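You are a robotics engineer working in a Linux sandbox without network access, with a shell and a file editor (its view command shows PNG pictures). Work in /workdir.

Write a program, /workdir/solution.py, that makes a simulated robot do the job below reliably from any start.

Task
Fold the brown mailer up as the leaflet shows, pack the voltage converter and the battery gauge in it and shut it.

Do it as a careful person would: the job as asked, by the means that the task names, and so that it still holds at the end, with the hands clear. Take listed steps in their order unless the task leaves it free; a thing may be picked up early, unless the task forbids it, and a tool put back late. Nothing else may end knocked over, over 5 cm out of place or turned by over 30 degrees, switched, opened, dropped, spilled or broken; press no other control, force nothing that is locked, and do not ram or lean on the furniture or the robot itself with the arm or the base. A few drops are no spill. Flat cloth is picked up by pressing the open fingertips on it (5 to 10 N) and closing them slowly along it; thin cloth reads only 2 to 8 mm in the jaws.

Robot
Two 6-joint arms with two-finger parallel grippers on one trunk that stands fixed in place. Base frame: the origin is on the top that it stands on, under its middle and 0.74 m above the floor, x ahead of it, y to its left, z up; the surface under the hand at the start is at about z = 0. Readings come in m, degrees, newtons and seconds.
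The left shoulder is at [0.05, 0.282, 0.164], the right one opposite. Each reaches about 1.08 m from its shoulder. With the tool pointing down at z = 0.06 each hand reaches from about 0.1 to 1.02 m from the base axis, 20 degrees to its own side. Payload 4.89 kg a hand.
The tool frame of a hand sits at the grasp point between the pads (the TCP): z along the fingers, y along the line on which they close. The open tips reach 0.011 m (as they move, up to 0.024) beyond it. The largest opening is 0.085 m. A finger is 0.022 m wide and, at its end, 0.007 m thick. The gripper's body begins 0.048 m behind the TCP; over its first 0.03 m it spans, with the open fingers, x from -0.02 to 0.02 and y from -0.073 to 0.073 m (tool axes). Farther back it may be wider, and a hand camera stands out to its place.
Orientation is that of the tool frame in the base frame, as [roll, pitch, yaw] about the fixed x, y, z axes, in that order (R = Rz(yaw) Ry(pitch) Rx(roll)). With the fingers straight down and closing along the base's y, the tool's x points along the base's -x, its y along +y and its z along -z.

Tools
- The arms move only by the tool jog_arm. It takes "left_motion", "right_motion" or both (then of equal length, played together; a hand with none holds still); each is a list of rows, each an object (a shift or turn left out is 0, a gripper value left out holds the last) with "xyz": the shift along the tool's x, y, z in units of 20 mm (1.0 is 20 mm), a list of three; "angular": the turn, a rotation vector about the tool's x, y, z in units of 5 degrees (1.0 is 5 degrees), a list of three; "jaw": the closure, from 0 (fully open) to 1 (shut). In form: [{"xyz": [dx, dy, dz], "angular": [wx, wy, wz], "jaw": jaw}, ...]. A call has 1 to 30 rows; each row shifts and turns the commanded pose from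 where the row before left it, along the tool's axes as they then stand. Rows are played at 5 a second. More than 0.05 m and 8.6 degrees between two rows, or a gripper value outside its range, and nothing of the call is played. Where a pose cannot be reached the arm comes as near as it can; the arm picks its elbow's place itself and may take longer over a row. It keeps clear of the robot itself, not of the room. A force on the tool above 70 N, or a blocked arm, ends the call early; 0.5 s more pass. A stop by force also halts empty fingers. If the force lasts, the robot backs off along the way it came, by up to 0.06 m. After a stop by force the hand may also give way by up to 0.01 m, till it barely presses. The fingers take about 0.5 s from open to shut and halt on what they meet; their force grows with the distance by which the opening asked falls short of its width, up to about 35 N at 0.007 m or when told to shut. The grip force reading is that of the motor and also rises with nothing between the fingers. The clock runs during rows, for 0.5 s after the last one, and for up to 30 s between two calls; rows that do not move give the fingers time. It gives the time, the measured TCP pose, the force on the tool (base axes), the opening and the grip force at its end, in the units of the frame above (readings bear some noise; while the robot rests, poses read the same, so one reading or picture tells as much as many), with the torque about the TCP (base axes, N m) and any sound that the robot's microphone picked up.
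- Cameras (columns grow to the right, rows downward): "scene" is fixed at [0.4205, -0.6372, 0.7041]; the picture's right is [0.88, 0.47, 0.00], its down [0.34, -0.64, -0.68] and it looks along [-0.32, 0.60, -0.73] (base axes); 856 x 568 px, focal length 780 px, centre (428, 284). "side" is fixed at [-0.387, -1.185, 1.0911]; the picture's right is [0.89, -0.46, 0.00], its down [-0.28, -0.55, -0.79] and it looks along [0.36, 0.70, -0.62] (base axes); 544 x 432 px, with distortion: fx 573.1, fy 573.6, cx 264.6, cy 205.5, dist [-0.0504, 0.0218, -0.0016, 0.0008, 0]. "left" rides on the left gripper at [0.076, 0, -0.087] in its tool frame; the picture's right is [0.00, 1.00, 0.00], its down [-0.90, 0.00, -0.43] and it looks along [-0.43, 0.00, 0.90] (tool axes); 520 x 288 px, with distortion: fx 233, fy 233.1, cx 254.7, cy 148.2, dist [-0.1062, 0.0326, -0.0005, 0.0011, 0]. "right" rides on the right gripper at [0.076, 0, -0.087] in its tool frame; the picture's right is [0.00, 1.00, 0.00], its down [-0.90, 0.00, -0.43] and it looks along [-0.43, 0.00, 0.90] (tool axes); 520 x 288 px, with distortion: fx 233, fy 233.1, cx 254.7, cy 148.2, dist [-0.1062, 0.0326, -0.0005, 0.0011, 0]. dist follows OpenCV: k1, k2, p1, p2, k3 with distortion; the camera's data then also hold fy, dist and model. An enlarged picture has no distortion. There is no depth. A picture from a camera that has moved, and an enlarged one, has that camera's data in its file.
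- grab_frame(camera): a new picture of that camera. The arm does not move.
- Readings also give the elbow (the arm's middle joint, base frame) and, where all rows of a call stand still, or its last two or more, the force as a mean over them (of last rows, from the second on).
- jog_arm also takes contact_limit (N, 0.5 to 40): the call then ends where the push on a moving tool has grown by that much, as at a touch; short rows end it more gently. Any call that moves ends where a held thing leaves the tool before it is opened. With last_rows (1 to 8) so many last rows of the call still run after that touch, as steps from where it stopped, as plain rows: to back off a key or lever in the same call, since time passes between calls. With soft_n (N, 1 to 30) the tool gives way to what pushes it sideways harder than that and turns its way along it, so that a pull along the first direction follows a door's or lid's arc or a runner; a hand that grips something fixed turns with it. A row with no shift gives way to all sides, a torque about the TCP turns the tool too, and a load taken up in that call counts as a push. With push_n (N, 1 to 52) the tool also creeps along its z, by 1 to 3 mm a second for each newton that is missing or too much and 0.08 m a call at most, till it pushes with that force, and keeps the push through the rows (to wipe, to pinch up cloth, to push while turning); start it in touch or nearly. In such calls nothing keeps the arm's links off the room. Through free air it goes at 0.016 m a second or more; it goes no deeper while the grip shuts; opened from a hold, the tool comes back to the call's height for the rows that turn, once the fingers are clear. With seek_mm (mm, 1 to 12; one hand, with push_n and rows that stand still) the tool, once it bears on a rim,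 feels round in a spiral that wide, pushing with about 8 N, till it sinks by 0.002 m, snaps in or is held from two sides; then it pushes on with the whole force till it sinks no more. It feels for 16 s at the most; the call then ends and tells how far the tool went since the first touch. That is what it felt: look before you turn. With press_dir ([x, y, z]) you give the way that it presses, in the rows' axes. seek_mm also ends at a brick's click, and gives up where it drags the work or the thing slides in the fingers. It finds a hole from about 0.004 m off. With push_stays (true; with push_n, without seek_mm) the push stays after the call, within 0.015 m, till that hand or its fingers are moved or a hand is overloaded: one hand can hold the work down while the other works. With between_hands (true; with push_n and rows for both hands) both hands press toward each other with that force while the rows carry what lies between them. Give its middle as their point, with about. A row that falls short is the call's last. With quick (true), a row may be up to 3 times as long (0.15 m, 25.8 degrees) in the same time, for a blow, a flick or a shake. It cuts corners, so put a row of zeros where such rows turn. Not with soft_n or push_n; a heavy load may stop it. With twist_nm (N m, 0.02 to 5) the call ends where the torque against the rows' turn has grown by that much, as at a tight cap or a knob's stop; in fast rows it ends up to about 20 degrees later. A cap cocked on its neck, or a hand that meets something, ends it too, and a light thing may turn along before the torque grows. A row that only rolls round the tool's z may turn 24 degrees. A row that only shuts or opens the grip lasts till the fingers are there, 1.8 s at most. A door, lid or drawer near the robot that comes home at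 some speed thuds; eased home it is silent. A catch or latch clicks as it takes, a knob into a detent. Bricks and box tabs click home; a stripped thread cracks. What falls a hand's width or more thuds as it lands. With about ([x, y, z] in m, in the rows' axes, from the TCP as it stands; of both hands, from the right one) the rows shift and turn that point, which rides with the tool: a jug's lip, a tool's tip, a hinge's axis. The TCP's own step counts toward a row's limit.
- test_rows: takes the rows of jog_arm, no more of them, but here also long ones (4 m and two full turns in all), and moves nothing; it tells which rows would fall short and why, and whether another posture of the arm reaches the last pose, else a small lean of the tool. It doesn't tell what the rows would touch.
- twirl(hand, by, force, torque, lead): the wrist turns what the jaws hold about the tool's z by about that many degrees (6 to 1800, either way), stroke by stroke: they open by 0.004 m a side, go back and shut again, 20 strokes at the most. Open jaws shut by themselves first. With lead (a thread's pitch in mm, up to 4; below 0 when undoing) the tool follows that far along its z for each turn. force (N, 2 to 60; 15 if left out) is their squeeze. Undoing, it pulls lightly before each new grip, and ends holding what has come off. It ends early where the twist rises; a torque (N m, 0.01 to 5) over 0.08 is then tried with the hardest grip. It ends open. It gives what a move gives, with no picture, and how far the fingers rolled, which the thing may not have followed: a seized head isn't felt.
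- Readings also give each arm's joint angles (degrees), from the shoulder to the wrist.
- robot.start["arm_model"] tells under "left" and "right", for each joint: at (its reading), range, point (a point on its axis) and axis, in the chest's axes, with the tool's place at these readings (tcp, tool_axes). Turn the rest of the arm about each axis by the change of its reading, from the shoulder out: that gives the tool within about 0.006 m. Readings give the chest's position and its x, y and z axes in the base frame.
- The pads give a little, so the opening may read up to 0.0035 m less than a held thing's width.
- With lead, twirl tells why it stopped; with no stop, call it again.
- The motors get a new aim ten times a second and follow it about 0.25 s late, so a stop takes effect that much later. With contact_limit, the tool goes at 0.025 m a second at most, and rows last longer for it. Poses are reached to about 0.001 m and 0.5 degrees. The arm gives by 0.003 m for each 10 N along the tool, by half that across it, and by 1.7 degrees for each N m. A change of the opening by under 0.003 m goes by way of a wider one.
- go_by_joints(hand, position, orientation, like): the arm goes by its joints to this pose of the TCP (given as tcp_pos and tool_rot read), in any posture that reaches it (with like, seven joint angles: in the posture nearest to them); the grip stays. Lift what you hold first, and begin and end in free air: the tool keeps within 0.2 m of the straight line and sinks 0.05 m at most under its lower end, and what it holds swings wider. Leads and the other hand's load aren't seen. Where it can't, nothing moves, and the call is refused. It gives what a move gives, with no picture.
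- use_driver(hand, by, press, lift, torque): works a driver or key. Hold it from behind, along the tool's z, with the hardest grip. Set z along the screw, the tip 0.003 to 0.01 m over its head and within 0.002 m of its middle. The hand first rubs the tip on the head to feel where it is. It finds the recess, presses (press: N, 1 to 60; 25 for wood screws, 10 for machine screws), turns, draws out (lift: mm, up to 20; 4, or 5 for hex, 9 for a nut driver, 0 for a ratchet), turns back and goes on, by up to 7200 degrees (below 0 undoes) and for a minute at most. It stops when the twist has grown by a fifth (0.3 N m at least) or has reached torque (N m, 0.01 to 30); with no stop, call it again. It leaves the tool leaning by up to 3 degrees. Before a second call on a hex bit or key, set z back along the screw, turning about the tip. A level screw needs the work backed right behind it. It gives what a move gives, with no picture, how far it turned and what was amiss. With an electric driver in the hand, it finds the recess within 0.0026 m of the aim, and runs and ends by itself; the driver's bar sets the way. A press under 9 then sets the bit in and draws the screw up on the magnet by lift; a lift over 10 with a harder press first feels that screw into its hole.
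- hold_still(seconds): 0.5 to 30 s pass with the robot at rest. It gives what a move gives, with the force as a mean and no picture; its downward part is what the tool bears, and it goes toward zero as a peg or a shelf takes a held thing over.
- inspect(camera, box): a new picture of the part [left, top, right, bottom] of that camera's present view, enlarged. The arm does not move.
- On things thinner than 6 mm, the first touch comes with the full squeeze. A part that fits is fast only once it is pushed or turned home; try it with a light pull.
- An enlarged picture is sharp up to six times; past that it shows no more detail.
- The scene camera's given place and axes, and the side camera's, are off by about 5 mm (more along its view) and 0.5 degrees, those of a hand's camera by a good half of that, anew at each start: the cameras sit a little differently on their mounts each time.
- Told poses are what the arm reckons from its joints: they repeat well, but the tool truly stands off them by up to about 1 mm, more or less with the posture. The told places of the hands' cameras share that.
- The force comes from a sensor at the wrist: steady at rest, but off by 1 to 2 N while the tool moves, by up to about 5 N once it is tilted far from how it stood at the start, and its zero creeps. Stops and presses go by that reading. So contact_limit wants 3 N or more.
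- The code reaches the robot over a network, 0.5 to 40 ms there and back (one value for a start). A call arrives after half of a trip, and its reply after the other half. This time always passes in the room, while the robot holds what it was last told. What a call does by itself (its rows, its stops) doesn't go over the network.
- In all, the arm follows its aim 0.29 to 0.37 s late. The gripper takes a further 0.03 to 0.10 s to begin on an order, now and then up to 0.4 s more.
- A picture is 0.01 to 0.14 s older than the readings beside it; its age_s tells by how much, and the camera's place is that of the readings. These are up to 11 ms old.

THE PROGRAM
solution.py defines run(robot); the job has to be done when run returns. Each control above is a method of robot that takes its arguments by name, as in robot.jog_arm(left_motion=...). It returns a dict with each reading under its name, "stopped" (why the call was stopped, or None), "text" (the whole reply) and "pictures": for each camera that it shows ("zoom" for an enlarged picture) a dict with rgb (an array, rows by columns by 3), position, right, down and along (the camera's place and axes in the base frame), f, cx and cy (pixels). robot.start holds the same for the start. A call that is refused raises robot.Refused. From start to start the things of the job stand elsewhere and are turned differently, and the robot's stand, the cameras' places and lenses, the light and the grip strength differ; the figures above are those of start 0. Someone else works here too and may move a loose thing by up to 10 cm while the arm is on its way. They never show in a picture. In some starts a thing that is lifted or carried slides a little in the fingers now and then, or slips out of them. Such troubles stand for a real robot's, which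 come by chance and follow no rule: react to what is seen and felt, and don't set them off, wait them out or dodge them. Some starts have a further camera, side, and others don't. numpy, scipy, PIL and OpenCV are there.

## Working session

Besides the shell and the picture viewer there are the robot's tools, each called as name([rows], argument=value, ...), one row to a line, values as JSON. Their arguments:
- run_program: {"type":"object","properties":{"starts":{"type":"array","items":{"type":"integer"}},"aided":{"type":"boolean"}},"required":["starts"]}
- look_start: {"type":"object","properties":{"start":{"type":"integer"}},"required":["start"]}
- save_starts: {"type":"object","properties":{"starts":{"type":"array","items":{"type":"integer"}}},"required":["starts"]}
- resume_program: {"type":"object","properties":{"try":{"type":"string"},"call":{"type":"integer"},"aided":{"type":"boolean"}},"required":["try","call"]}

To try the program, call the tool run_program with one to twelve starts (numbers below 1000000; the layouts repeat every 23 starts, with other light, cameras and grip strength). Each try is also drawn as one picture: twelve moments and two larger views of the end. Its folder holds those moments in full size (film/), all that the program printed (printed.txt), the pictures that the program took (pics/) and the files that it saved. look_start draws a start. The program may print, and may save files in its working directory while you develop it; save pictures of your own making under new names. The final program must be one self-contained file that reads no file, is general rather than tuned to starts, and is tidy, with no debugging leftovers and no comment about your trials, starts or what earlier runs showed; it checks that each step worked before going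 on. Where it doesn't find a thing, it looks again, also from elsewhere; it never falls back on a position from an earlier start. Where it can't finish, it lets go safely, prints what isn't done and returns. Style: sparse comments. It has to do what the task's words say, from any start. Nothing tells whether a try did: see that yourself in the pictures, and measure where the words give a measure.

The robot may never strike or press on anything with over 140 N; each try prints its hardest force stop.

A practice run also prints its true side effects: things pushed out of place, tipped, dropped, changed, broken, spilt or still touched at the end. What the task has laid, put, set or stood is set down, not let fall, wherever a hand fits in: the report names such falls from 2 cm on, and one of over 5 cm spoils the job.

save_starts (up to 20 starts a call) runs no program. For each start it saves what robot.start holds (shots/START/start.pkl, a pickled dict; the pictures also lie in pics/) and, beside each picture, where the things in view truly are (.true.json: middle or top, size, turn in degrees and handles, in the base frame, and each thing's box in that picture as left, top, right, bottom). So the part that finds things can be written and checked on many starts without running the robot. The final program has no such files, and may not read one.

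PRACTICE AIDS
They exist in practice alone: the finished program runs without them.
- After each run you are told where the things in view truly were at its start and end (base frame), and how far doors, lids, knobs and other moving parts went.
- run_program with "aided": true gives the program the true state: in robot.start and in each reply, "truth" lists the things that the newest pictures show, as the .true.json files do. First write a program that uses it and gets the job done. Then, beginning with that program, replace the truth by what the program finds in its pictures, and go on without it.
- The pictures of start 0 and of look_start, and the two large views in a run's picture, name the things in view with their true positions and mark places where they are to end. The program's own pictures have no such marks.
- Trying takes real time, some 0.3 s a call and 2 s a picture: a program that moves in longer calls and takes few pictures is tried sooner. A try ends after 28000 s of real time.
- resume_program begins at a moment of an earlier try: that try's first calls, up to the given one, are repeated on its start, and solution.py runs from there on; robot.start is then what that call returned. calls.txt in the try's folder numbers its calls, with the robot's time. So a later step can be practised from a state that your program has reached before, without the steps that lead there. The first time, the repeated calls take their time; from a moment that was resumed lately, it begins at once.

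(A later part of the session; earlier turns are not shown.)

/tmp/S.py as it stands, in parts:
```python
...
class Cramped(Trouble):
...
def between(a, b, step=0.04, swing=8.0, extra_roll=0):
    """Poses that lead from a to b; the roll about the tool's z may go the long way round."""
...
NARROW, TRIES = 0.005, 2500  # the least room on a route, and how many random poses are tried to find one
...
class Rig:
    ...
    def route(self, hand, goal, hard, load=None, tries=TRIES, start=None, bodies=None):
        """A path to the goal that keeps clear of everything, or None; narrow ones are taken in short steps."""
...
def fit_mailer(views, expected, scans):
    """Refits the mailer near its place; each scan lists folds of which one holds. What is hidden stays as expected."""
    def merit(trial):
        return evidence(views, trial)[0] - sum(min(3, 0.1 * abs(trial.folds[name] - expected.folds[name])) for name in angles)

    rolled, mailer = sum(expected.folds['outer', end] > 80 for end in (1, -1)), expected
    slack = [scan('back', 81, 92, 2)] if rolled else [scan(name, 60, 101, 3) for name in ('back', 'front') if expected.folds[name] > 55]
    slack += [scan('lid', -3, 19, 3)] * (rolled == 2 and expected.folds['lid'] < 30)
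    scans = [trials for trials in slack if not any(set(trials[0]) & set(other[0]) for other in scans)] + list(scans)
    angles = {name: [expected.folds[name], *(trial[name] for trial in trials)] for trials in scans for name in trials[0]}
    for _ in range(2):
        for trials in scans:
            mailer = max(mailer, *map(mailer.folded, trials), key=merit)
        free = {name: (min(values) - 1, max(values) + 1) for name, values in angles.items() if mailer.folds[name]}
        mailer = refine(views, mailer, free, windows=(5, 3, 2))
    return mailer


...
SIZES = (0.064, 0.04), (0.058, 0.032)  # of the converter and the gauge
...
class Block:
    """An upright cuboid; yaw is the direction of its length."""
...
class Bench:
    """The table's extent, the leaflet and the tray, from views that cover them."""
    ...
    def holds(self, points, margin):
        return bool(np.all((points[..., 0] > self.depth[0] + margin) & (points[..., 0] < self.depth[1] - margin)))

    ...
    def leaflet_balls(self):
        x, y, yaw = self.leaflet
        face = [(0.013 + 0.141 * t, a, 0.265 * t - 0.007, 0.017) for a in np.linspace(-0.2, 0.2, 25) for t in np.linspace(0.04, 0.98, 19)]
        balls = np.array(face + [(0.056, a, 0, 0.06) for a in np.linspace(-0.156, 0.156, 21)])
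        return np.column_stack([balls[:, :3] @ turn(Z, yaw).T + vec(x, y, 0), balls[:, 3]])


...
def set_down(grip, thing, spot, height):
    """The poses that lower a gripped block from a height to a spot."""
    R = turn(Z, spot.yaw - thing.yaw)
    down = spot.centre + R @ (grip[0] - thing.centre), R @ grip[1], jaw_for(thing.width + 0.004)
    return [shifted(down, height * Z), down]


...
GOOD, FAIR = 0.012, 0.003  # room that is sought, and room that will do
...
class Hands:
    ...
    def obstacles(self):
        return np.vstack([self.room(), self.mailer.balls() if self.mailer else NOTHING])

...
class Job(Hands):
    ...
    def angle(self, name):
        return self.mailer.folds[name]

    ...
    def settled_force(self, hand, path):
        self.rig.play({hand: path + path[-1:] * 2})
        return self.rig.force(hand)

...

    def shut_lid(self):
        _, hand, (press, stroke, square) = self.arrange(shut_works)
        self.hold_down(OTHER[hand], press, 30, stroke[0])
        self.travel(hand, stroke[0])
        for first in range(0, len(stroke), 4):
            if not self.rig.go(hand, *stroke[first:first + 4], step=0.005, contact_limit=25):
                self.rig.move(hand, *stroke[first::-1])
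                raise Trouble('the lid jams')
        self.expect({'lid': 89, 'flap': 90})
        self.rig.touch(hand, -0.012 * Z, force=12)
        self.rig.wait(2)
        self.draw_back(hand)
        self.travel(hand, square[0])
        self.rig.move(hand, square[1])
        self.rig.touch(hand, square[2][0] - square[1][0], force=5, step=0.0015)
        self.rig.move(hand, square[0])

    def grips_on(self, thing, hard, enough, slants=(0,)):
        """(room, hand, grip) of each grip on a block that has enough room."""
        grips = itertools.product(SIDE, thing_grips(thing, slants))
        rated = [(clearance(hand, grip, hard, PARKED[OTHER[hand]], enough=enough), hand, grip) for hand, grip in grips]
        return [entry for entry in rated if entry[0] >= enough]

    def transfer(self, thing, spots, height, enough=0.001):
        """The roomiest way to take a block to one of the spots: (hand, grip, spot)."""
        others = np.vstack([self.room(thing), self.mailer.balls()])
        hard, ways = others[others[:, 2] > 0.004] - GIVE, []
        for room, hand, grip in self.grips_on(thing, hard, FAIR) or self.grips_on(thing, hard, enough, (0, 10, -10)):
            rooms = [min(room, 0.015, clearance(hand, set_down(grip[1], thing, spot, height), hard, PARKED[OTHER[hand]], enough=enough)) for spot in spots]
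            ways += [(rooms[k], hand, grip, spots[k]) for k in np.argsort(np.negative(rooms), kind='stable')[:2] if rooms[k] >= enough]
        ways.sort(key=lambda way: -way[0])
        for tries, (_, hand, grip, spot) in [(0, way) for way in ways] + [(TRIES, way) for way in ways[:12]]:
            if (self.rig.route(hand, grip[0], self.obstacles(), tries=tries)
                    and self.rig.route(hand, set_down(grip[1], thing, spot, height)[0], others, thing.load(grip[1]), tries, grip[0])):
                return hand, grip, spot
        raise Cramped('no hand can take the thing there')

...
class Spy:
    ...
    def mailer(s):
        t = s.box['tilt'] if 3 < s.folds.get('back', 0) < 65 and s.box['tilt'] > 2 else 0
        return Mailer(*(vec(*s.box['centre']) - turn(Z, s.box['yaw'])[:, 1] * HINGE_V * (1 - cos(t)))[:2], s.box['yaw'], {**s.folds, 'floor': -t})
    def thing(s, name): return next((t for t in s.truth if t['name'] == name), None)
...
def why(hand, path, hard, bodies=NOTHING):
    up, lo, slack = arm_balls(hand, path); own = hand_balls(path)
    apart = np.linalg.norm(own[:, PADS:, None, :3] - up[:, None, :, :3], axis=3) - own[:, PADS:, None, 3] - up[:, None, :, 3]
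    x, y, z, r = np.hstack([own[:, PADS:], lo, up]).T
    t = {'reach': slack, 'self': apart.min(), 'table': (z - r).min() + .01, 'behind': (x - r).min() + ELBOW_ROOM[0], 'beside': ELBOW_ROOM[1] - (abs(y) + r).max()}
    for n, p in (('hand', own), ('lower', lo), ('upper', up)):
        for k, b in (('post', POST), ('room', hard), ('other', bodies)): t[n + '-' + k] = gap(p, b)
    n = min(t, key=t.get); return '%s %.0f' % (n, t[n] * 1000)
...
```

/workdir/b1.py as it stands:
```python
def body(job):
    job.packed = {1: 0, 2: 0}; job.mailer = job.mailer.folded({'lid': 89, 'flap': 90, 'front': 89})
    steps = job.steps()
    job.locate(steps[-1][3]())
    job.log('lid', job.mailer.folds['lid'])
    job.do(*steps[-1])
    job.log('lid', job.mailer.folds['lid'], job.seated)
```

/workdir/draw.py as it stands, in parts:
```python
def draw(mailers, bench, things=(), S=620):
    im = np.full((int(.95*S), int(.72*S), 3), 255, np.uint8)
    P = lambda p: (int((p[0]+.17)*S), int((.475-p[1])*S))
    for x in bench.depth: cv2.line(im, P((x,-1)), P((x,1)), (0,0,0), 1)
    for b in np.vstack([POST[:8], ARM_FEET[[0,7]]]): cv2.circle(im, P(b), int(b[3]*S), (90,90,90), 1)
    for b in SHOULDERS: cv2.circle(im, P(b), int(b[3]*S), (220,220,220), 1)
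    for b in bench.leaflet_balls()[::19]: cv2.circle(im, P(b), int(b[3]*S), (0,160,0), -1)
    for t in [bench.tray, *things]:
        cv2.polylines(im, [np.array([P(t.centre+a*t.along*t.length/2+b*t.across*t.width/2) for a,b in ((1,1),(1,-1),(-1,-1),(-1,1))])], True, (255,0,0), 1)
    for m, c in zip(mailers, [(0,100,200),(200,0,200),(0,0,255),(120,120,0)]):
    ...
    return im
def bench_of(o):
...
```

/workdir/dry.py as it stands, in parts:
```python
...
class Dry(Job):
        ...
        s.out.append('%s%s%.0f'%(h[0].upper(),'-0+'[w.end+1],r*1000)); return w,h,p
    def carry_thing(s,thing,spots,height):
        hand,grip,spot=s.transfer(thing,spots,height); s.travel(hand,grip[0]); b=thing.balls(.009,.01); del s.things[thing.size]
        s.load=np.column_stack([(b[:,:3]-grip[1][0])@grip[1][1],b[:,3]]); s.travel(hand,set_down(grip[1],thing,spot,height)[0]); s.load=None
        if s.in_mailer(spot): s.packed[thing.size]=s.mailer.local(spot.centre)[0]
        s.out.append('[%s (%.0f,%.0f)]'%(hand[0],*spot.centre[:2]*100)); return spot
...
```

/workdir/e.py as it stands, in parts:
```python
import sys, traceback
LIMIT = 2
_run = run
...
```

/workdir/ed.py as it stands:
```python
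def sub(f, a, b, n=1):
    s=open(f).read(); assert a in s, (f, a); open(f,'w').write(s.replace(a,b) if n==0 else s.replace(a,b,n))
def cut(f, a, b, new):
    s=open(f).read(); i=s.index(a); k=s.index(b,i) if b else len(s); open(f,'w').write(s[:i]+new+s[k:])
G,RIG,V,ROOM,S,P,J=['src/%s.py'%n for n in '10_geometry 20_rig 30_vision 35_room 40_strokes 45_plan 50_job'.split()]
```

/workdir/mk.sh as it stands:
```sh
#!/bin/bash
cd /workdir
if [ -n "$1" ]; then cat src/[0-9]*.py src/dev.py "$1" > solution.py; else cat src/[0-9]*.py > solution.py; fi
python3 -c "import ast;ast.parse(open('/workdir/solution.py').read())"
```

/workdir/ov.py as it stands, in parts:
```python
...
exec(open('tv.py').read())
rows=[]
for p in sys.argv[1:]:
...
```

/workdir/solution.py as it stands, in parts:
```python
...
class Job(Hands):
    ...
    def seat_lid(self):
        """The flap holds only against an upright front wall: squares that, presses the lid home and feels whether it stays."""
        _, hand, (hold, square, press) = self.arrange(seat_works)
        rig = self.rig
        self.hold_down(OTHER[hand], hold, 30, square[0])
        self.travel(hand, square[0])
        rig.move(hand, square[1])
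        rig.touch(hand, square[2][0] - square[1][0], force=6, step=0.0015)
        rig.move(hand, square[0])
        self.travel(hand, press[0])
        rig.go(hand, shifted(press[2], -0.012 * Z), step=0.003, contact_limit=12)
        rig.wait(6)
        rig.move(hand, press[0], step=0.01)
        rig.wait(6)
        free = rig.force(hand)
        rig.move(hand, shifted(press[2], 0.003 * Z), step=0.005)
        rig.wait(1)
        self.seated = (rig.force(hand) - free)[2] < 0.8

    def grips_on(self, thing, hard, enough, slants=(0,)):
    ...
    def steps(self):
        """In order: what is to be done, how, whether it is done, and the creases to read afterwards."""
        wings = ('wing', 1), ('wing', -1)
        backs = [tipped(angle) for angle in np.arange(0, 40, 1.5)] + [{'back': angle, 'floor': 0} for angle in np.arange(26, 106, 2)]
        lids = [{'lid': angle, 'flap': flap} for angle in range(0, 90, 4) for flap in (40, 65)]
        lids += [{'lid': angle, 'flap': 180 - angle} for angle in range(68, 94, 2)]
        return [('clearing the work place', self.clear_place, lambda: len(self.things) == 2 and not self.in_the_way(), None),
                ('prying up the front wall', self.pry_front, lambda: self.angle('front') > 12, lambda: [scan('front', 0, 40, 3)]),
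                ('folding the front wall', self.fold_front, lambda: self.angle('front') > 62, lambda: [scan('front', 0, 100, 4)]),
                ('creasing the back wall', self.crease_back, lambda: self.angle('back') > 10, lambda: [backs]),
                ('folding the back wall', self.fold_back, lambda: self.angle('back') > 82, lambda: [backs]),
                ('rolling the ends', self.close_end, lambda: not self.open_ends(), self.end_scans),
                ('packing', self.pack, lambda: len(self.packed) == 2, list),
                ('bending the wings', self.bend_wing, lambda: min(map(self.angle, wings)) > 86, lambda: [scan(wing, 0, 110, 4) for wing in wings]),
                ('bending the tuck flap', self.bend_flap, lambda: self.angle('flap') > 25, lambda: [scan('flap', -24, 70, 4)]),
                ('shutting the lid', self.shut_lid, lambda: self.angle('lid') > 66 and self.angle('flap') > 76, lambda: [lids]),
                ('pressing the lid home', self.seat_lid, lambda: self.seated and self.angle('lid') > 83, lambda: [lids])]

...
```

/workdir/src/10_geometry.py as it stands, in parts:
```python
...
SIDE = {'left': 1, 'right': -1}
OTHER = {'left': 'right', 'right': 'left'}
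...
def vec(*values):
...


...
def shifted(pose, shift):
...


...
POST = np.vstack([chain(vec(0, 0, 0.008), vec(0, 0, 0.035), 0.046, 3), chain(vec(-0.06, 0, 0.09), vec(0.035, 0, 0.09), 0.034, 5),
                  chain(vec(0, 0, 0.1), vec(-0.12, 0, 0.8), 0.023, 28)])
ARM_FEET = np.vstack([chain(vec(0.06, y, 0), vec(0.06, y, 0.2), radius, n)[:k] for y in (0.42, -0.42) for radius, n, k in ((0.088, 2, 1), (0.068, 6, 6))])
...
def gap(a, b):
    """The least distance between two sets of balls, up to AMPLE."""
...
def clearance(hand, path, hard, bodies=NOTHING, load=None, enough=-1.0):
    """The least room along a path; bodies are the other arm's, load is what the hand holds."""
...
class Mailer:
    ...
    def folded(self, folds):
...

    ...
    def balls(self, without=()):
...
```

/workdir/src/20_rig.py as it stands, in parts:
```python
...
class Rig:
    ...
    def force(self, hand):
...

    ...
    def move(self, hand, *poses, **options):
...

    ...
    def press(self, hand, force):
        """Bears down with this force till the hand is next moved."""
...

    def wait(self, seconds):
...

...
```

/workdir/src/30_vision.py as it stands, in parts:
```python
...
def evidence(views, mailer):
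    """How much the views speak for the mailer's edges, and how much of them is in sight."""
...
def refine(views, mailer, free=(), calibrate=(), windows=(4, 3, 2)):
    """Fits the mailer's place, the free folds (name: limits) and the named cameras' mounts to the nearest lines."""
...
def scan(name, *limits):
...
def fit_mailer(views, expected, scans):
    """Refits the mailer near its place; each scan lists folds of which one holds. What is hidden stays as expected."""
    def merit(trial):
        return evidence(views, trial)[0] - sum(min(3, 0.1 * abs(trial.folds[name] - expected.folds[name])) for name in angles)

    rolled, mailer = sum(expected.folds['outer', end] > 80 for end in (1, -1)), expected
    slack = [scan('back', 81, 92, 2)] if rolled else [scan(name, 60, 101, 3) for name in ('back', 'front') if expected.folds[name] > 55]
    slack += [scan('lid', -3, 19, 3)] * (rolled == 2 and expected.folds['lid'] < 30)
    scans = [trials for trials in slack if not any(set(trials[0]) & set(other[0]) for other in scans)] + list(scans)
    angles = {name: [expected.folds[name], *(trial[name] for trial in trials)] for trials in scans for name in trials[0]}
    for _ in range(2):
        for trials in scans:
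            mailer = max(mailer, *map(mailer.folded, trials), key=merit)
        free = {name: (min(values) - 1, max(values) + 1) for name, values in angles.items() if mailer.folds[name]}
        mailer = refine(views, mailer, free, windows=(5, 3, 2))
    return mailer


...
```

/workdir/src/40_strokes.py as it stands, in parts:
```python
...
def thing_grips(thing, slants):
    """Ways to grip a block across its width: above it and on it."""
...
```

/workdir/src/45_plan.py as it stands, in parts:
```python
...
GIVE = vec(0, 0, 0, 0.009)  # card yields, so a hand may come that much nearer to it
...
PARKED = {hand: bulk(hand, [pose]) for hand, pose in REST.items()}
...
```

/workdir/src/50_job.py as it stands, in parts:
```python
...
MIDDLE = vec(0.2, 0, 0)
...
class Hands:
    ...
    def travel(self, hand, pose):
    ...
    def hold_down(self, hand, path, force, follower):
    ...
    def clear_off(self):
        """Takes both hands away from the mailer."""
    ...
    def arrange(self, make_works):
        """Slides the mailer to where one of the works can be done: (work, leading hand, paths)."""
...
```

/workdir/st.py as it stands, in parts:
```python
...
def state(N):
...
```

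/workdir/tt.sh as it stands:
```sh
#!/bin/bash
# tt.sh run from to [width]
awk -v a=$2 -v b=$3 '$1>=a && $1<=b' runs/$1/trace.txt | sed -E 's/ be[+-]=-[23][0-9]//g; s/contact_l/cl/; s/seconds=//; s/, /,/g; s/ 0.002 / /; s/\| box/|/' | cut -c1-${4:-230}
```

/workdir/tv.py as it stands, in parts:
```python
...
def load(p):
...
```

resume_program(try="055_start1", call=533, aided=true)

```text
start 1: the program ran to its end; ended at 1666 s after 8 calls; force stops 0; side effects: none; picture: runs/057_start1/film.png
truly, at the start (base frame, m): brown mailer middle [0.217, -0.124, 0.002], turned 110.0 degrees; voltage converter middle [0.095, 0.209, 0.012], turned -68.0 degrees; brown mailer inside top [0.214, -0.125, 0.003], turned 110.0 degrees; battery gauge middle [0.33, 0.281, 0.009], turned 140.0 degrees; brown mailer left front ear middle [0.328, -0.198, 0.002], turned to -0.0 degrees (shut 90.0, open 0.0); brown mailer front wall middle [0.293, -0.097, 0.002], turned to 0.0 degrees (shut 90.0, open 0.0); brown mailer left inner wall middle [0.279, -0.296, 0.002], turned to -0.0 degrees (shut 90.0, open 0.0); brown mailer left wall top middle [0.268, -0.266, 0.002], turned to -0.0 degrees (shut 90.0, open 0.0)
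truly, at the end (base frame, m): brown mailer middle [0.325, 0.038, 0.002], turned 135.0 degrees; voltage converter middle [0.34, 0.015, 0.011], turned 45.0 degrees; brown mailer inside top [0.322, 0.035, 0.003], turned 135.0 degrees; battery gauge middle [0.295, 0.049, 0.012], turned -137.0 degrees; brown mailer left wall top middle [0.385, -0.022, 0.061], turned to 83.0 degrees (shut 90.0, open 0.0); brown mailer left lid wing middle [0.381, -0.014, 0.046], turned to 91.7 degrees (shut 90.0, open 0.0); brown mailer left inner wall middle [0.383, -0.02, 0.033], turned to 96.2 degrees (shut 90.0, open 0.0); brown mailer left outer wall middle [0.388, -0.025, 0.031], turned to 89.6 degrees (shut 90.0, open 0.0); brown mailer left front ear middle [0.406, -0.002, 0.03], turned to 89.4 degrees (shut 90.0, open 0.0); brown mailer left back ear middle [0.365, -0.042, 0.029], turned to 89.5 degrees (shut 90.0, open 0.0); brown mailer lid middle [0.324, 0.037, 0.068], turned to 80.6 degrees (shut 90.0, open 0.0); brown mailer tuck flap middle [0.359, 0.072, 0.049], turned to 98.0 degrees (shut 90.0, open 0.0); brown mailer back wall middle [0.289, 0.002, 0.031], turned to 91.3 degrees (shut 90.0, open 0.0); brown mailer front wall middle [0.361, 0.074, 0.031], turned to 90.0 degrees (shut 90.0, open 0.0); brown mailer right lid wing middle [0.272, 0.094, 0.046], turned to 90.9 degrees (shut 90.0, open 0.0); brown mailer right wall top middle [0.265, 0.098, 0.061], turned to 89.1 degrees (shut 90.0, open 0.0)
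truly, parts that move: brown mailer left front ear turns from 90 (shut) to 0 (open) degrees: -0 at the start, -1.4 to 150 on the way, 89.4 at the end; brown mailer front wall turns from 90 (shut) to 0 (open) degrees: 0 at the start, 0 to 134.9 on the way, 90 at the end; brown mailer left inner wall turns from 90 (shut) to 0 (open) degrees: -0 at the start, -0 to 109.4 on the way, 96.2 at the end; brown mailer left wall top turns from 90 (shut) to 0 (open) degrees: -0 at the start, -0 to 83.4 on the way, 83 at the end; brown mailer right inner wall turns from 90 (shut) to 0 (open) degrees: -0 at the start, -0 to 111 on the way, 90.2 at the end; brown mailer right front ear turns from 90 (shut) to 0 (open) degrees: -0 at the start, -1.2 to 153.6 on the way, 89.4 at the end; brown mailer right wall top turns from 90 (shut) to 0 (open) degrees: -0 at the start, -0 to 94.3 on the way, 89.1 at the end; brown mailer right outer wall turns from 90 (shut) to 0 (open) degrees: -0 at the start, -0.1 to 90.4 on the way, 89.5 at the end
FAIL TypeError("can't multiply sequence by non-int of type 'numpy.bool'")
```

```bash
cd /workdir; cat > x.py <<'EOF'
from ed import *
sub(V,"    slack += [scan('lid', -3, 19, 3)] * (rolled == 2 and expected.folds['lid'] < 30)\n","    if rolled == 2 and expected.folds['lid'] < 30:\n        slack.append(scan('lid', -3, 19, 3))\n")
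EOF
python3 x.py; python3 mkres.py 055_start1 43 b1.py
```

```text
(no output)
```

resume_program(try="055_start1", call=533, aided=true)

```text
start 1: the program ran to its end; ended at 1748 s after 37 calls; force stops 0; side effects: none; picture: runs/058_start1/film.png
truly, at the start (base frame, m): brown mailer middle [0.217, -0.124, 0.002], turned 110.0 degrees; voltage converter middle [0.095, 0.209, 0.012], turned -68.0 degrees; brown mailer inside top [0.214, -0.125, 0.003], turned 110.0 degrees; battery gauge middle [0.33, 0.281, 0.009], turned 140.0 degrees; brown mailer left front ear middle [0.328, -0.198, 0.002], turned to -0.0 degrees (shut 90.0, open 0.0); brown mailer front wall middle [0.293, -0.097, 0.002], turned to 0.0 degrees (shut 90.0, open 0.0); brown mailer left inner wall middle [0.279, -0.296, 0.002], turned to -0.0 degrees (shut 90.0, open 0.0); brown mailer left wall top middle [0.268, -0.266, 0.002], turned to -0.0 degrees (shut 90.0, open 0.0)
truly, at the end (base frame, m): 
truly, parts that move: brown mailer left front ear turns from 90 (shut) to 0 (open) degrees: -0 at the start, -0 to -0 on the way, -0 at the end; brown mailer front wall turns from 90 (shut) to 0 (open) degrees: 0 at the start, 0 to 90.1 on the way, 89 at the end; brown mailer left inner wall turns from 90 (shut) to 0 (open) degrees: -0 at the start, -0 to 96.3 on the way, 96.3 at the end; brown mailer left wall top turns from 90 (shut) to 0 (open) degrees: -0 at the start, -0 to 83 on the way, 83 at the end; brown mailer right wall top turns from 90 (shut) to 0 (open) degrees: 89.1 at the start, 89 to 89.1 on the way, 89 at the end; brown mailer lid turns from 90 (shut) to 0 (open) degrees: 80.6 at the start, 80.4 to 91.4 on the way, 91.1 at the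 end; brown mailer tuck flap turns from 90 (shut) to 0 (open) degrees: 98 at the start, 88.2 to 98.2 on the way, 88.5 at the end; brown mailer right outer wall turns from 90 (shut) to 0 (open) degrees: 89.5 at the start, 89.5 to 89.5 on the way, 89.5 at the end
DONE
```

```bash
cd /workdir; r=$(ls -d runs/* | tail -1); cut -c1-170 $r/log.txt; ./tt.sh ${r#runs/} 12 60 400 | sed -E 's/ (ow|t|i|fe|be|o|w)[+-]=[-0-9]+//g' | grep -E ' h |STOP' | cut -c1-200
```

```text
[8] t=1659   seen err -1.0 0.4 0.0  moved 0 0 0 agree 0.37 | true lid=81 flap=98 | est lid=90
[8] t=1659 lid 89.81258741618478
[8] t=1659 pressing the lid home
[8] t=1659   plan left 1 room 15 [0, 10, 0] cpu 0
   [20] stop: row 19 (left hand): the force on the tool changed by as much as 
[37] t=1748   seen err -1.6 0.0 -0.2  moved -5 -1 -2 agree 0.40 | true flap=88 | est 
[37] t=1748 lid 88.70177510401419 True
[37] t=1748 DONE front=89 back=91 lid=91 flap=88 o+=90 t+=89 i+=90 fe+=89 be+=90 w+=91 o-=90 t-=83 i-=96 fe-=89 be-=90 w-=92
13 1673 j R=8 cl=4.0 STOP | r [-101.3,0.4,82.2] o0.0 F[-0.1,-0.2,2.3] | 0.325 0.038 135.0 0 front=90 back=91 lid=81 flap=98
17 1683 j L=12 cl=6 STOP | l [17.9,-75.3,60.2] o0.0 F[2.9,-1.7,1.9] | r [-106.1,0.3,72.4] o0.0 F[-0.7,2.9,29.4] | 0.321 0.039 137.0 0 front=90 back=91 lid=80 flap=98
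20 1693 j L=19 cl=12 STOP | l [7.6,-26.8,83.9] o0.0 F[2.7,-2.4,3.2] | r [-106.6,0.4,72.4] o0.0 F[-0.9,3.1,29.8] | 0.321 0.04 137.0 0 front=89 back=91 lid=91 flap=88
21 1699 h 6  | l [7.8,-26.8,84.1] o0.0 F[3.2,-2.4,2.6] | r [-106.6,0.3,72.3] o0.0 F[-0.6,2.1,29.7] | 0.321 0.04 137.0 0 front=89 back=91 lid=91 flap=88
23 1708 h 6  | l [8.5,-26.7,133.7] o0.0 F[2.3,-1.8,0.2] | r [-106.6,-0.0,72.1] o0.0 F[-0.9,1.7,29.3] | 0.321 0.04 137.0 0 front=89 back=91 lid=91 flap=88
25 1712 h 1  | l [8.5,-26.7,91.8] o0.0 F[2.8,-1.8,0.9] | r [-106.6,-0.0,72.0] o0.0 F[-0.6,0.9,28.7] | 0.321 0.04 137.0 0 front=89 back=91 lid=91 flap=88
```

```bash
cd /workdir; cat > b1.py <<'EOF'
def body(job):
    rig = job.rig
    _, hand, (hold, square, press) = job.arrange(seat_works)
    job.hold_down(OTHER[hand], hold, 30, square[0])
    m = job.mailer
    def probe(zs):
        job.travel(hand, shifted(press[0], .01 * Z))
        for z in zs:
            rig.move(hand, shifted(press[2], (z - .063) * Z), step=.005); rig.wait(1); f = rig.force(hand)[2]; rig.wait(2); job.robot.grab_frame(camera='scene')
            print(z, f, rig.force(hand)[2], job.robot.folds['lid'], job.robot.folds['front'])
    probe((.09, .08, .072, .068, .066))
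    probe((.09, .08, .066, .064, .06, .058))
    probe((.09, .08, .066, .064))
    probe((.09, .066))
    job.clear_off()
EOF
python3 mkres.py 055_start1 43 b1.py; cat > t3.py <<'EOF'
exec(open('tv.py').read())
d,views,prior,truth=load(sys.argv[1])
for lid in range(72,95,3):
    m=refine(views,truth.folded({'lid':lid,'flap':180-lid}),windows=(3,2)); print(lid,'%.0f/%.0f'%evidence(views,m),end='  ')
EOF
OMP_NUM_THREADS=1 python3 t3.py runs/058_start1/d101_locate.pkl; python3 ov.py runs/058_start1/d101_locate.pkl
```

```text
72 154/492  75 162/480  78 177/476  81 187/474  84 178/474  87 172/454  90 165/449  93 158/441  runs/058_start1/d101_locate.pkl ev fit 168 true 182 prior 166 [-1.   0.4  0. ] {'front': (89, 90, 89), 'back': (91, 91, 91), 'lid': (90, 81, 89), 'flap': (96, 98, 90)}
```

resume_program(try="055_start1", call=533, aided=true)

```text
start 1: the program ran to its end; ended at 1764 s after 83 calls; force stops 0; side effects: none; picture: runs/059_start1/film.png
truly, at the start (base frame, m): brown mailer middle [0.217, -0.124, 0.002], turned 110.0 degrees; voltage converter middle [0.095, 0.209, 0.012], turned -68.0 degrees; brown mailer inside top [0.214, -0.125, 0.003], turned 110.0 degrees; battery gauge middle [0.33, 0.281, 0.009], turned 140.0 degrees; brown mailer left front ear middle [0.328, -0.198, 0.002], turned to -0.0 degrees (shut 90.0, open 0.0); brown mailer front wall middle [0.293, -0.097, 0.002], turned to 0.0 degrees (shut 90.0, open 0.0); brown mailer left inner wall middle [0.279, -0.296, 0.002], turned to -0.0 degrees (shut 90.0, open 0.0); brown mailer left wall top middle [0.268, -0.266, 0.002], turned to -0.0 degrees (shut 90.0, open 0.0)
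truly, at the end (base frame, m): 
truly, parts that move: brown mailer left front ear turns from 90 (shut) to 0 (open) degrees: -0 at the start, -0 to -0 on the way, -0 at the end; brown mailer front wall turns from 90 (shut) to 0 (open) degrees: 0 at the start, 0 to 90 on the way, 89 at the end; brown mailer left inner wall turns from 90 (shut) to 0 (open) degrees: -0 at the start, -0 to 96.7 on the way, 96.7 at the end; brown mailer left wall top turns from 90 (shut) to 0 (open) degrees: -0 at the start, -0 to 83 on the way, 82.5 at the end; brown mailer left lid wing turns from 90 (shut) to 0 (open) degrees: 91.7 at the start, 91.7 to 91.7 on the way, 91.7 at the end; brown mailer left outer wall turns from 90 (shut) to 0 (open) degrees: 89.6 at the start, 89.6 to 89.9 on the way, 89.6 at the end; brown mailer lid turns from 90 (shut) to 0 (open) degrees: 80.6 at the start, 80.4 to 91.4 on the way, 91.3 at the end; brown mailer tuck flap turns from 90 (shut) to 0 (open) degrees: 98 at the start, 88.2 to 98.2 on the way, 88.2 at the end
DONE
```

```bash
cd /workdir; r=$(ls -d runs/* | tail -1); cut -c1-170 $r/log.txt
```

```text
[0] t=1636   plan left 1 room 16 [0, 10, 0] cpu 0
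0.09 1.5 1.3 80.4 90.0
0.08 1.1 1.3 80.4 90.0
0.072 2.4 2.5 81.0 90.0
0.068 2.9 2.1 83.6 89.5
0.066 1.5 1.3 85.2 89.3
0.09 1.2 1.3 85.2 89.3
0.08 1.0 0.8 85.2 89.3
0.066 2.8 2.6 85.3 89.3
0.064 2.9 2.6 86.8 89.2
0.06 2.8 2.9 89.5 89.1
0.058 3.3 3.2 91.4 89.1
0.09 1.0 0.8 91.3 89.0
0.08 0.9 1.1 91.3 89.0
0.066 1.0 1.1 91.3 89.0
0.064 1.1 1.1 91.3 89.0
0.09 0.8 0.8 91.3 89.0
0.066 1.1 0.8 91.3 89.0
[83] t=1764 DONE front=89 back=91 lid=91 flap=88 o+=90 t+=89 i+=90 fe+=89 be+=90 w+=91 o-=90 t-=82 i-=97 fe-=89 be-=90 w-=92
```

View /workdir/v.png

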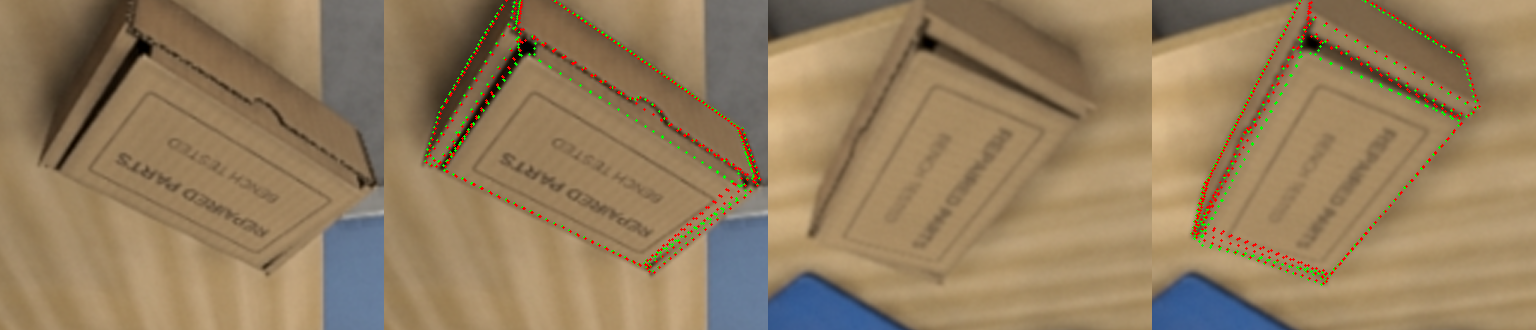

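```bash
cd /workdir; cat > x.py <<'EOF'
from ed import *
sub(V,'''    for _ in range(2):
        for trials in scans:''','''    for windows in (5, 3, 2), (2, 2):
        for trials in scans:''')
sub(V,"mailer = refine(views, mailer, free, windows=(5, 3, 2))","mailer = refine(views, mailer, free, windows=windows)")
sub(J,'''        free = rig.force(hand)
        rig.move(hand, shifted(press[2], 0.003 * Z), step=0.005)
        rig.wait(1)
        self.seated = (rig.force(hand) - free)[2] < 0.8
''','''        free, close = [self.settled_force(hand, between(rig.aim[hand], shifted(press[2], z * Z), 0.005))[2] for z in (0.025, 0.002)]
        self.seated = close - free < 1
''')
sub(J,'''    def shut_lid(self):
        _, hand, (press, stroke)''','''    def tucked(self):
        return self.angle('lid') > 66 and self.angle('flap') > 76

    def shut_lid(self):
        return self.seat_lid() if self.tucked() else self.tuck_lid()

    def tuck_lid(self):
        self.seated = False
        _, hand, (press, stroke)''')
sub(J,'''lambda: self.angle('lid') > 66 and self.angle('flap') > 76, lambda: [lids]),
                ('pressing the lid home', self.seat_lid, lambda: self.seated and self.angle('lid') > 83, lambda: [lids])]''','''lambda: self.seated and self.tucked() and self.angle('lid') > 84, lambda: [lids])]''')
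EOF
python3 x.py; sed -i 's/^LIMIT = 2/LIMIT = 5/' e.py; ./mk.sh e0.py; cp solution.py /tmp/S.py; export OMP_NUM_THREADS=1 R=0; python3 ev.py 0 1 'runs/058*/d*_locate.pkl'; (python3 ev.py 0 2 'runs/055_start[59]/d*_locate.pkl' 'runs/055_start14/d*_locate.pkl' > a.txt 2>&1 &) ; python3 ev.py 1 2 'runs/055_start[59]/d*_locate.pkl' 'runs/055_start14/d*_locate.pkl' > b.txt 2>&1; sleep 10; cat a.txt b.txt | grep -v "front=[678][0-9]/\(89\|91\)$"
```

```text
agree [0.38 0.39 0.39 0.4  0.41] 2 rms [1.46 0.32 0.18] s/each 3.2
055/5/d16 0.6 -1.5 -0.3 a0.32 ev 296/295 front=92/77
055/5/d40 0.3 -2.3 0.4 a0.45 ev 193/196 front=94/86
055/9/d05 -0.0 0.6 -0.5 a0.26 ev 226/226 front=90/80
055/9/d42 -0.1 -2.8 -0.4 a0.40 ev 259/250 
055/9/d46 0.3 -1.8 0.2 a0.38 ev 250/253 lid=0/9 flap=44/37
agree [0.26 0.26 0.32 0.37 0.39] 27 rms [0.48 1.31 0.34] s/each 2.2
055/14/d34 0.3 0.9 0.4 a0.37 ev 261/262 front=76/82
055/5/d18 -0.4 -1.4 -0.3 a0.33 ev 270/262 fe-=5/-1
agree [0.27 0.28 0.33 0.37 0.4 ] 27 rms [0.53 1.21 0.37] s/each 2.2
```

```bash
cd /workdir; export OMP_NUM_THREADS=1; (timeout 560 python3 dry.py 0 11 2 7 > a.txt 2>&1 &); timeout 560 python3 dry.py 16 22 20 6 > b.txt 2>&1; sleep 5; cat a.txt b.txt | cut -c1-600
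```

```text
0 (15,13,-64) | clpl [l (30,-34)] | prwa L09 | fowa L-10 | crwa ->l(13,10,-59) L-11 | fowa ->r(20,4,-29) R+16 | roen ->r(23,4,-69) R+5 ->l(30,15,86) R-18 | papa R06 [r (29,13)] L06 [l (30,18)] | bewi R-19 ->l(28,19,51) L+20 | befl ->l(22,13,16) L+14 | shli ->l(25,13,-9) R+8 R+15 cpu 219 t 1153
11 (11,-15,98) | clpl [l (24,28)] | prwa L016 | fowa ->r(12,-15,98) R-14 | crwa ->l(22,-7,213) L-18 | fowa L-17 | roen ->l(24,-2,238) L-11 ->l(25,3,293) R+18 | papa CRAMPED(and can take the) CRAMPED(and can take the) CRAMPED(and can take the) FAIL no hand can take the thing there @carry_thing<put_aside<pack cpu 150 t 688
2 (16,-8,74) | clpl | prwa R020 | fowa R-20 | crwa L+17 | fowa ->l(27,-4,209) L-20 | roen ->l(27,1,239) L-17 ->l(29,1,294) R+18 | papa [l (26,30)] L07 [r (28,3)] R06 [l (30,-2)] | bewi R+19 L-20 | befl ->l(29,1,289) L-14 | shli R+7 R+15 cpu 90 t 1033
7 (20,-10,106) | clpl | prwa L019 | fowa L-20 | crwa ->l(22,-7,226) L-20 | fowa L-10 | roen ->l(23,-4,231) L-8 ->r(24,2,296) R+18 | papa L06 [l (24,4)] [l (24,30)] L04 [l (26,-0)] | bewi R+20 ->r(24,-4,291) L-20 | befl ->r(21,-5,271) L-14 | shli R+7 R+12 cpu 88 t 1056
16 (14,8,-101) | clpl [r (30,-32)] | prwa ->l(14,17,-101) L014 | fowa ->l(13,16,-101) L+4 | crwa ->l(13,15,-101) ->l(12,11,-86) L-7 | fowa ->r(18,9,-31) R+3 | roen ->r(23,-2,-56) ->r(28,-8,-56) ->r(37,-16,-51) L-9 ->r(36,-17,124) L+17 | papa R06 [r (37,-19)] ->r(34,-10,99) R04 [l (33,-7)] | bewi ->l(33,-10,99) L+15 ->l(33,-12,114) R-20 | befl ->l(30,-5,94) R-14 | shli L+8 L+11 cpu 408 t 1331
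22 (15,-10,94) | clpl [l (26,30)] | prwa L019 | fowa R-15 | crwa ->l(27,-4,139) L-20 | fowa ->l(26,-6,194) L-18 | roen ->l(28,-0,229) L-17 ->l(28,7,299) R+12 | papa L04 [l (30,5)] L06 [l (27,9)] | bewi R+20 ->l(29,5,279) L-20 | befl R+14 | shli R+7 R+15 cpu 85 t 1046
```

```bash
cd /workdir; cat > t6.py <<'EOF'
exec(open('tv.py').read())
B=pickle.load(open('benches.pkl','rb')); L=pickle.load(open('layouts.pkl','rb'))
for n in range(23):
    o=B[n]; b=Bench.__new__(Bench); b.__dict__.update(o['bench']); b.tray=Block(*o['tray'])
    fixed=np.vstack([b.leaflet_balls(),b.tray.balls(.006,.006,hollow=True)]); T=[Block(L[n][k][:2],L[n][k][3],*z) for z,k in zip(SIZES,('voltage converter','battery gauge'))]
    for t,o_ in zip(T,T[::-1]):
        others=np.vstack([fixed,o_.balls(.009,.011)]); hard=others[others[:,2]>.004]-GIVE
        R=sorted(((clearance(h,g,hard,PARKED[OTHER[h]]),h,k,g) for h in SIDE for k,g in enumerate(thing_grips(t,(0,10,-10)))),key=lambda r:-r[0])
        if R[0][0]<.012: print(n,t.centre[:2].round(3),round(t.yaw),[(round(r[0]*1000),r[1][0],r[2],why(r[1],r[3],hard)) for r in R[:3]], sum(r[0]>.001 for r in R))
EOF
OMP_NUM_THREADS=1 python3 t6.py
```

```text
2 [0.089 0.209] 3 [(12, 'l', 36, 'hand-room 12'), (12, 'l', 24, 'reach 12'), (9, 'l', 84, 'hand-room 9')] 26
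19 [0.021 0.136] -110 [(11, 'l', 51, 'hand-room 11'), (11, 'l', 3, 'hand-room 11'), (9, 'l', 52, 'hand-room 9')] 6
```

```bash
cd /workdir; cat t2.py st.py | cut -c1-200; OMP_NUM_THREADS=1 timeout 500 python3 t2.py 11 | cut -c1-100
```

```text
# dry run up to the failure; saves the state
exec(open('dry.py').read().split("if __name__")[0])
for N in map(int,sys.argv[1:]):
    j=dry(N)
    pickle.dump(dict(m=(*j.mailer.centre[:2],j.mailer.yaw,j.mailer.folds),things=[(t.centre,t.yaw,t.length,t.width) for t in j.things.values()],aim=j.rig.aim),open('/tmp/state%d.pkl'%N,'wb'))
exec(open('/workdir/dry.py').read().split("if __name__")[0]); exec(open('/workdir/draw.py').read())
def state(N):
    s=pickle.load(open('/tmp/state%d.pkl'%N,'rb')); b=bench_of(B[N]); th=[Block(*t) for t in s['things']]
    room=np.vstack([b.leaflet_balls(),b.tray.balls(.006,.006,hollow=True)]+[t.balls(.009,.011) for t in th])
    return Mailer(*s['m']),b,room,th
11 (11,-15,98) | clpl [l (24,28)] | prwa L016 | fowa ->r(12,-15,98) R-14 | crwa ->l(22,-7,213) L-18 
```

```bash
cd /workdir; cat > t6.py <<'EOF'
exec(open('st.py').read())
m,b,room,th=state(11); print(m.centre,m.yaw,[(t.centre,t.yaw,t.size) for t in th],b.depth,b.tray.centre,b.leaflet)
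t=max(th,key=lambda t:t.size); fixed=np.vstack([b.leaflet_balls(),b.tray.balls(.006,.006,hollow=True)]+[o.balls(.009,.011) for o in th if o is not t])
for name,others in (('room',fixed),('all',np.vstack([fixed,m.balls()]))):
    hard=others[others[:,2]>.004]-GIVE
    R=sorted(((clearance(h,g,hard,PARKED[OTHER[h]]),h,k,g) for h in SIDE for k,g in enumerate(thing_grips(t,(0,)))),key=lambda r:-r[0])
    print(name,[(round(r[0]*1000),r[1][0],r[2],why(r[1],r[3],hard)) for r in R[:5]], sum(r[0]>.001 for r in R))
others=np.vstack([fixed,m.balls(),POST,ARM_FEET])
grid=itertools.product(np.arange(0.1,0.36,0.02),np.sign(t.centre[1])*np.arange(0.2,0.37,0.02),range(0,360,45))
spots=[Block((x,y),yaw,t.length,t.width) for x,y,yaw in grid if b.holds(vec(x,y),0.05)]
print(len(spots)); spots=[s for s in spots if np.linalg.norm(s.centre-MIDDLE)>0.23 and gap(s.balls(0.009,0.009,0.02),others)>0.02]; print(len(spots),{tuple(s.centre[:2].round(2).tolist()) for s in spots})
EOF
OMP_NUM_THREADS=1 python3 t6.py
```

```text
[0.247 0.033 0.   ] 293.0 [(array([0.028, 0.278, 0.   ]), 31.0, (0.064, 0.04)), (array([0.24, 0.28, 0.  ]), 315, (0.058, 0.032))] [-0.35   0.302] [0.078 0.248 0.   ] (np.float64(-0.1459999999999998), np.float64(-0.011999999999999622), np.float64(182.0))
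room [(3, 'r', 11, 'hand-room 11'), (3, 'r', 27, 'hand-room 12'), (0, 'l', 14, 'beside -0'), (0, 'l', 15, 'beside -0'), (0, 'l', 30, 'beside -0')] 2
all [(3, 'r', 11, 'hand-room 11'), (3, 'r', 27, 'hand-room 12'), (0, 'l', 14, 'beside -0'), (0, 'l', 15, 'beside -0'), (0, 'l', 30, 'beside -0')] 2
576
22 {(0.24, 0.36), (0.2, 0.36), (0.1, 0.24), (0.1, 0.26), (0.22, 0.36)}
```

```bash
cd /workdir; cat > x.py <<'EOF'
from ed import *
cut(J,'    def transfer(','    def carry_thing(','''    def transfer(self, thing, spots, height):
        """The roomiest way to take a block to one of the spots: (hand, grip, spot)."""
        others = np.vstack([self.room(thing), self.mailer.balls()])
        hard = others[others[:, 2] > 0.004] - GIVE
        for enough, slants, tries in (FAIR, (0,), 0), (FAIR, (10, -10), 0), (0.001, (0, 10, -10), TRIES):
            ways = []
            for room, hand, grip in self.grips_on(thing, hard, enough, slants):
                rooms = [min(room, 0.015, clearance(hand, set_down(grip[1], thing, spot, height), hard, PARKED[OTHER[hand]], enough=enough)) for spot in spots]
                ways += [(rooms[k], hand, grip, spots[k]) for k in np.argsort(np.negative(rooms), kind='stable')[:2] if rooms[k] >= enough]
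            for _, hand, grip, spot in sorted(ways, key=lambda way: -way[0])[:12 if tries else None]:
                if (self.rig.route(hand, grip[0], self.obstacles(), tries=tries)
                        and self.rig.route(hand, set_down(grip[1], thing, spot, height)[0], others, thing.load(grip[1]), tries, grip[0])):
                    return hand, grip, spot
        raise Cramped('no hand can take the thing there')

''')
EOF
python3 x.py; ./mk.sh e0.py; cp solution.py /tmp/S.py; export OMP_NUM_THREADS=1; (timeout 500 python3 dry.py 20 6 > a.txt 2>&1 &); timeout 500 python3 t2.py 11 19 > b.txt 2>&1; sleep 20; cat a.txt b.txt | sed -E 's/.*\| papa/papa/' | cut -c1-300
```

```text
papa R07 [r (23,-7)] [l (28,30)] L06 [l (26,-3)] | bewi L-20 ->l(28,-5,263) R+16 | befl L-14 | shli R+8 R+15 cpu 100 t 1041
papa [l (24,36)] L04 [l (26,1)] L06 [l (24,6)] | bewi R+20 ->l(22,1,268) L-18 | befl R+14 | shli R+7 R+11 cpu 114 t 1121
papa [l (20,24)] L07 [l (22,3)] L02 [l (26,-1)] | bewi R+19 ->r(26,-2,273) L-20 | befl L-14 | shli R+7 R+15 cpu 90 t 1019
```

```bash
cd /workdir; ./mk.sh e.py; python3 -c "import ast;ast.parse(open('solution.py').read())"; cp -r src old/src_v2
```

```text
(no output)
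```

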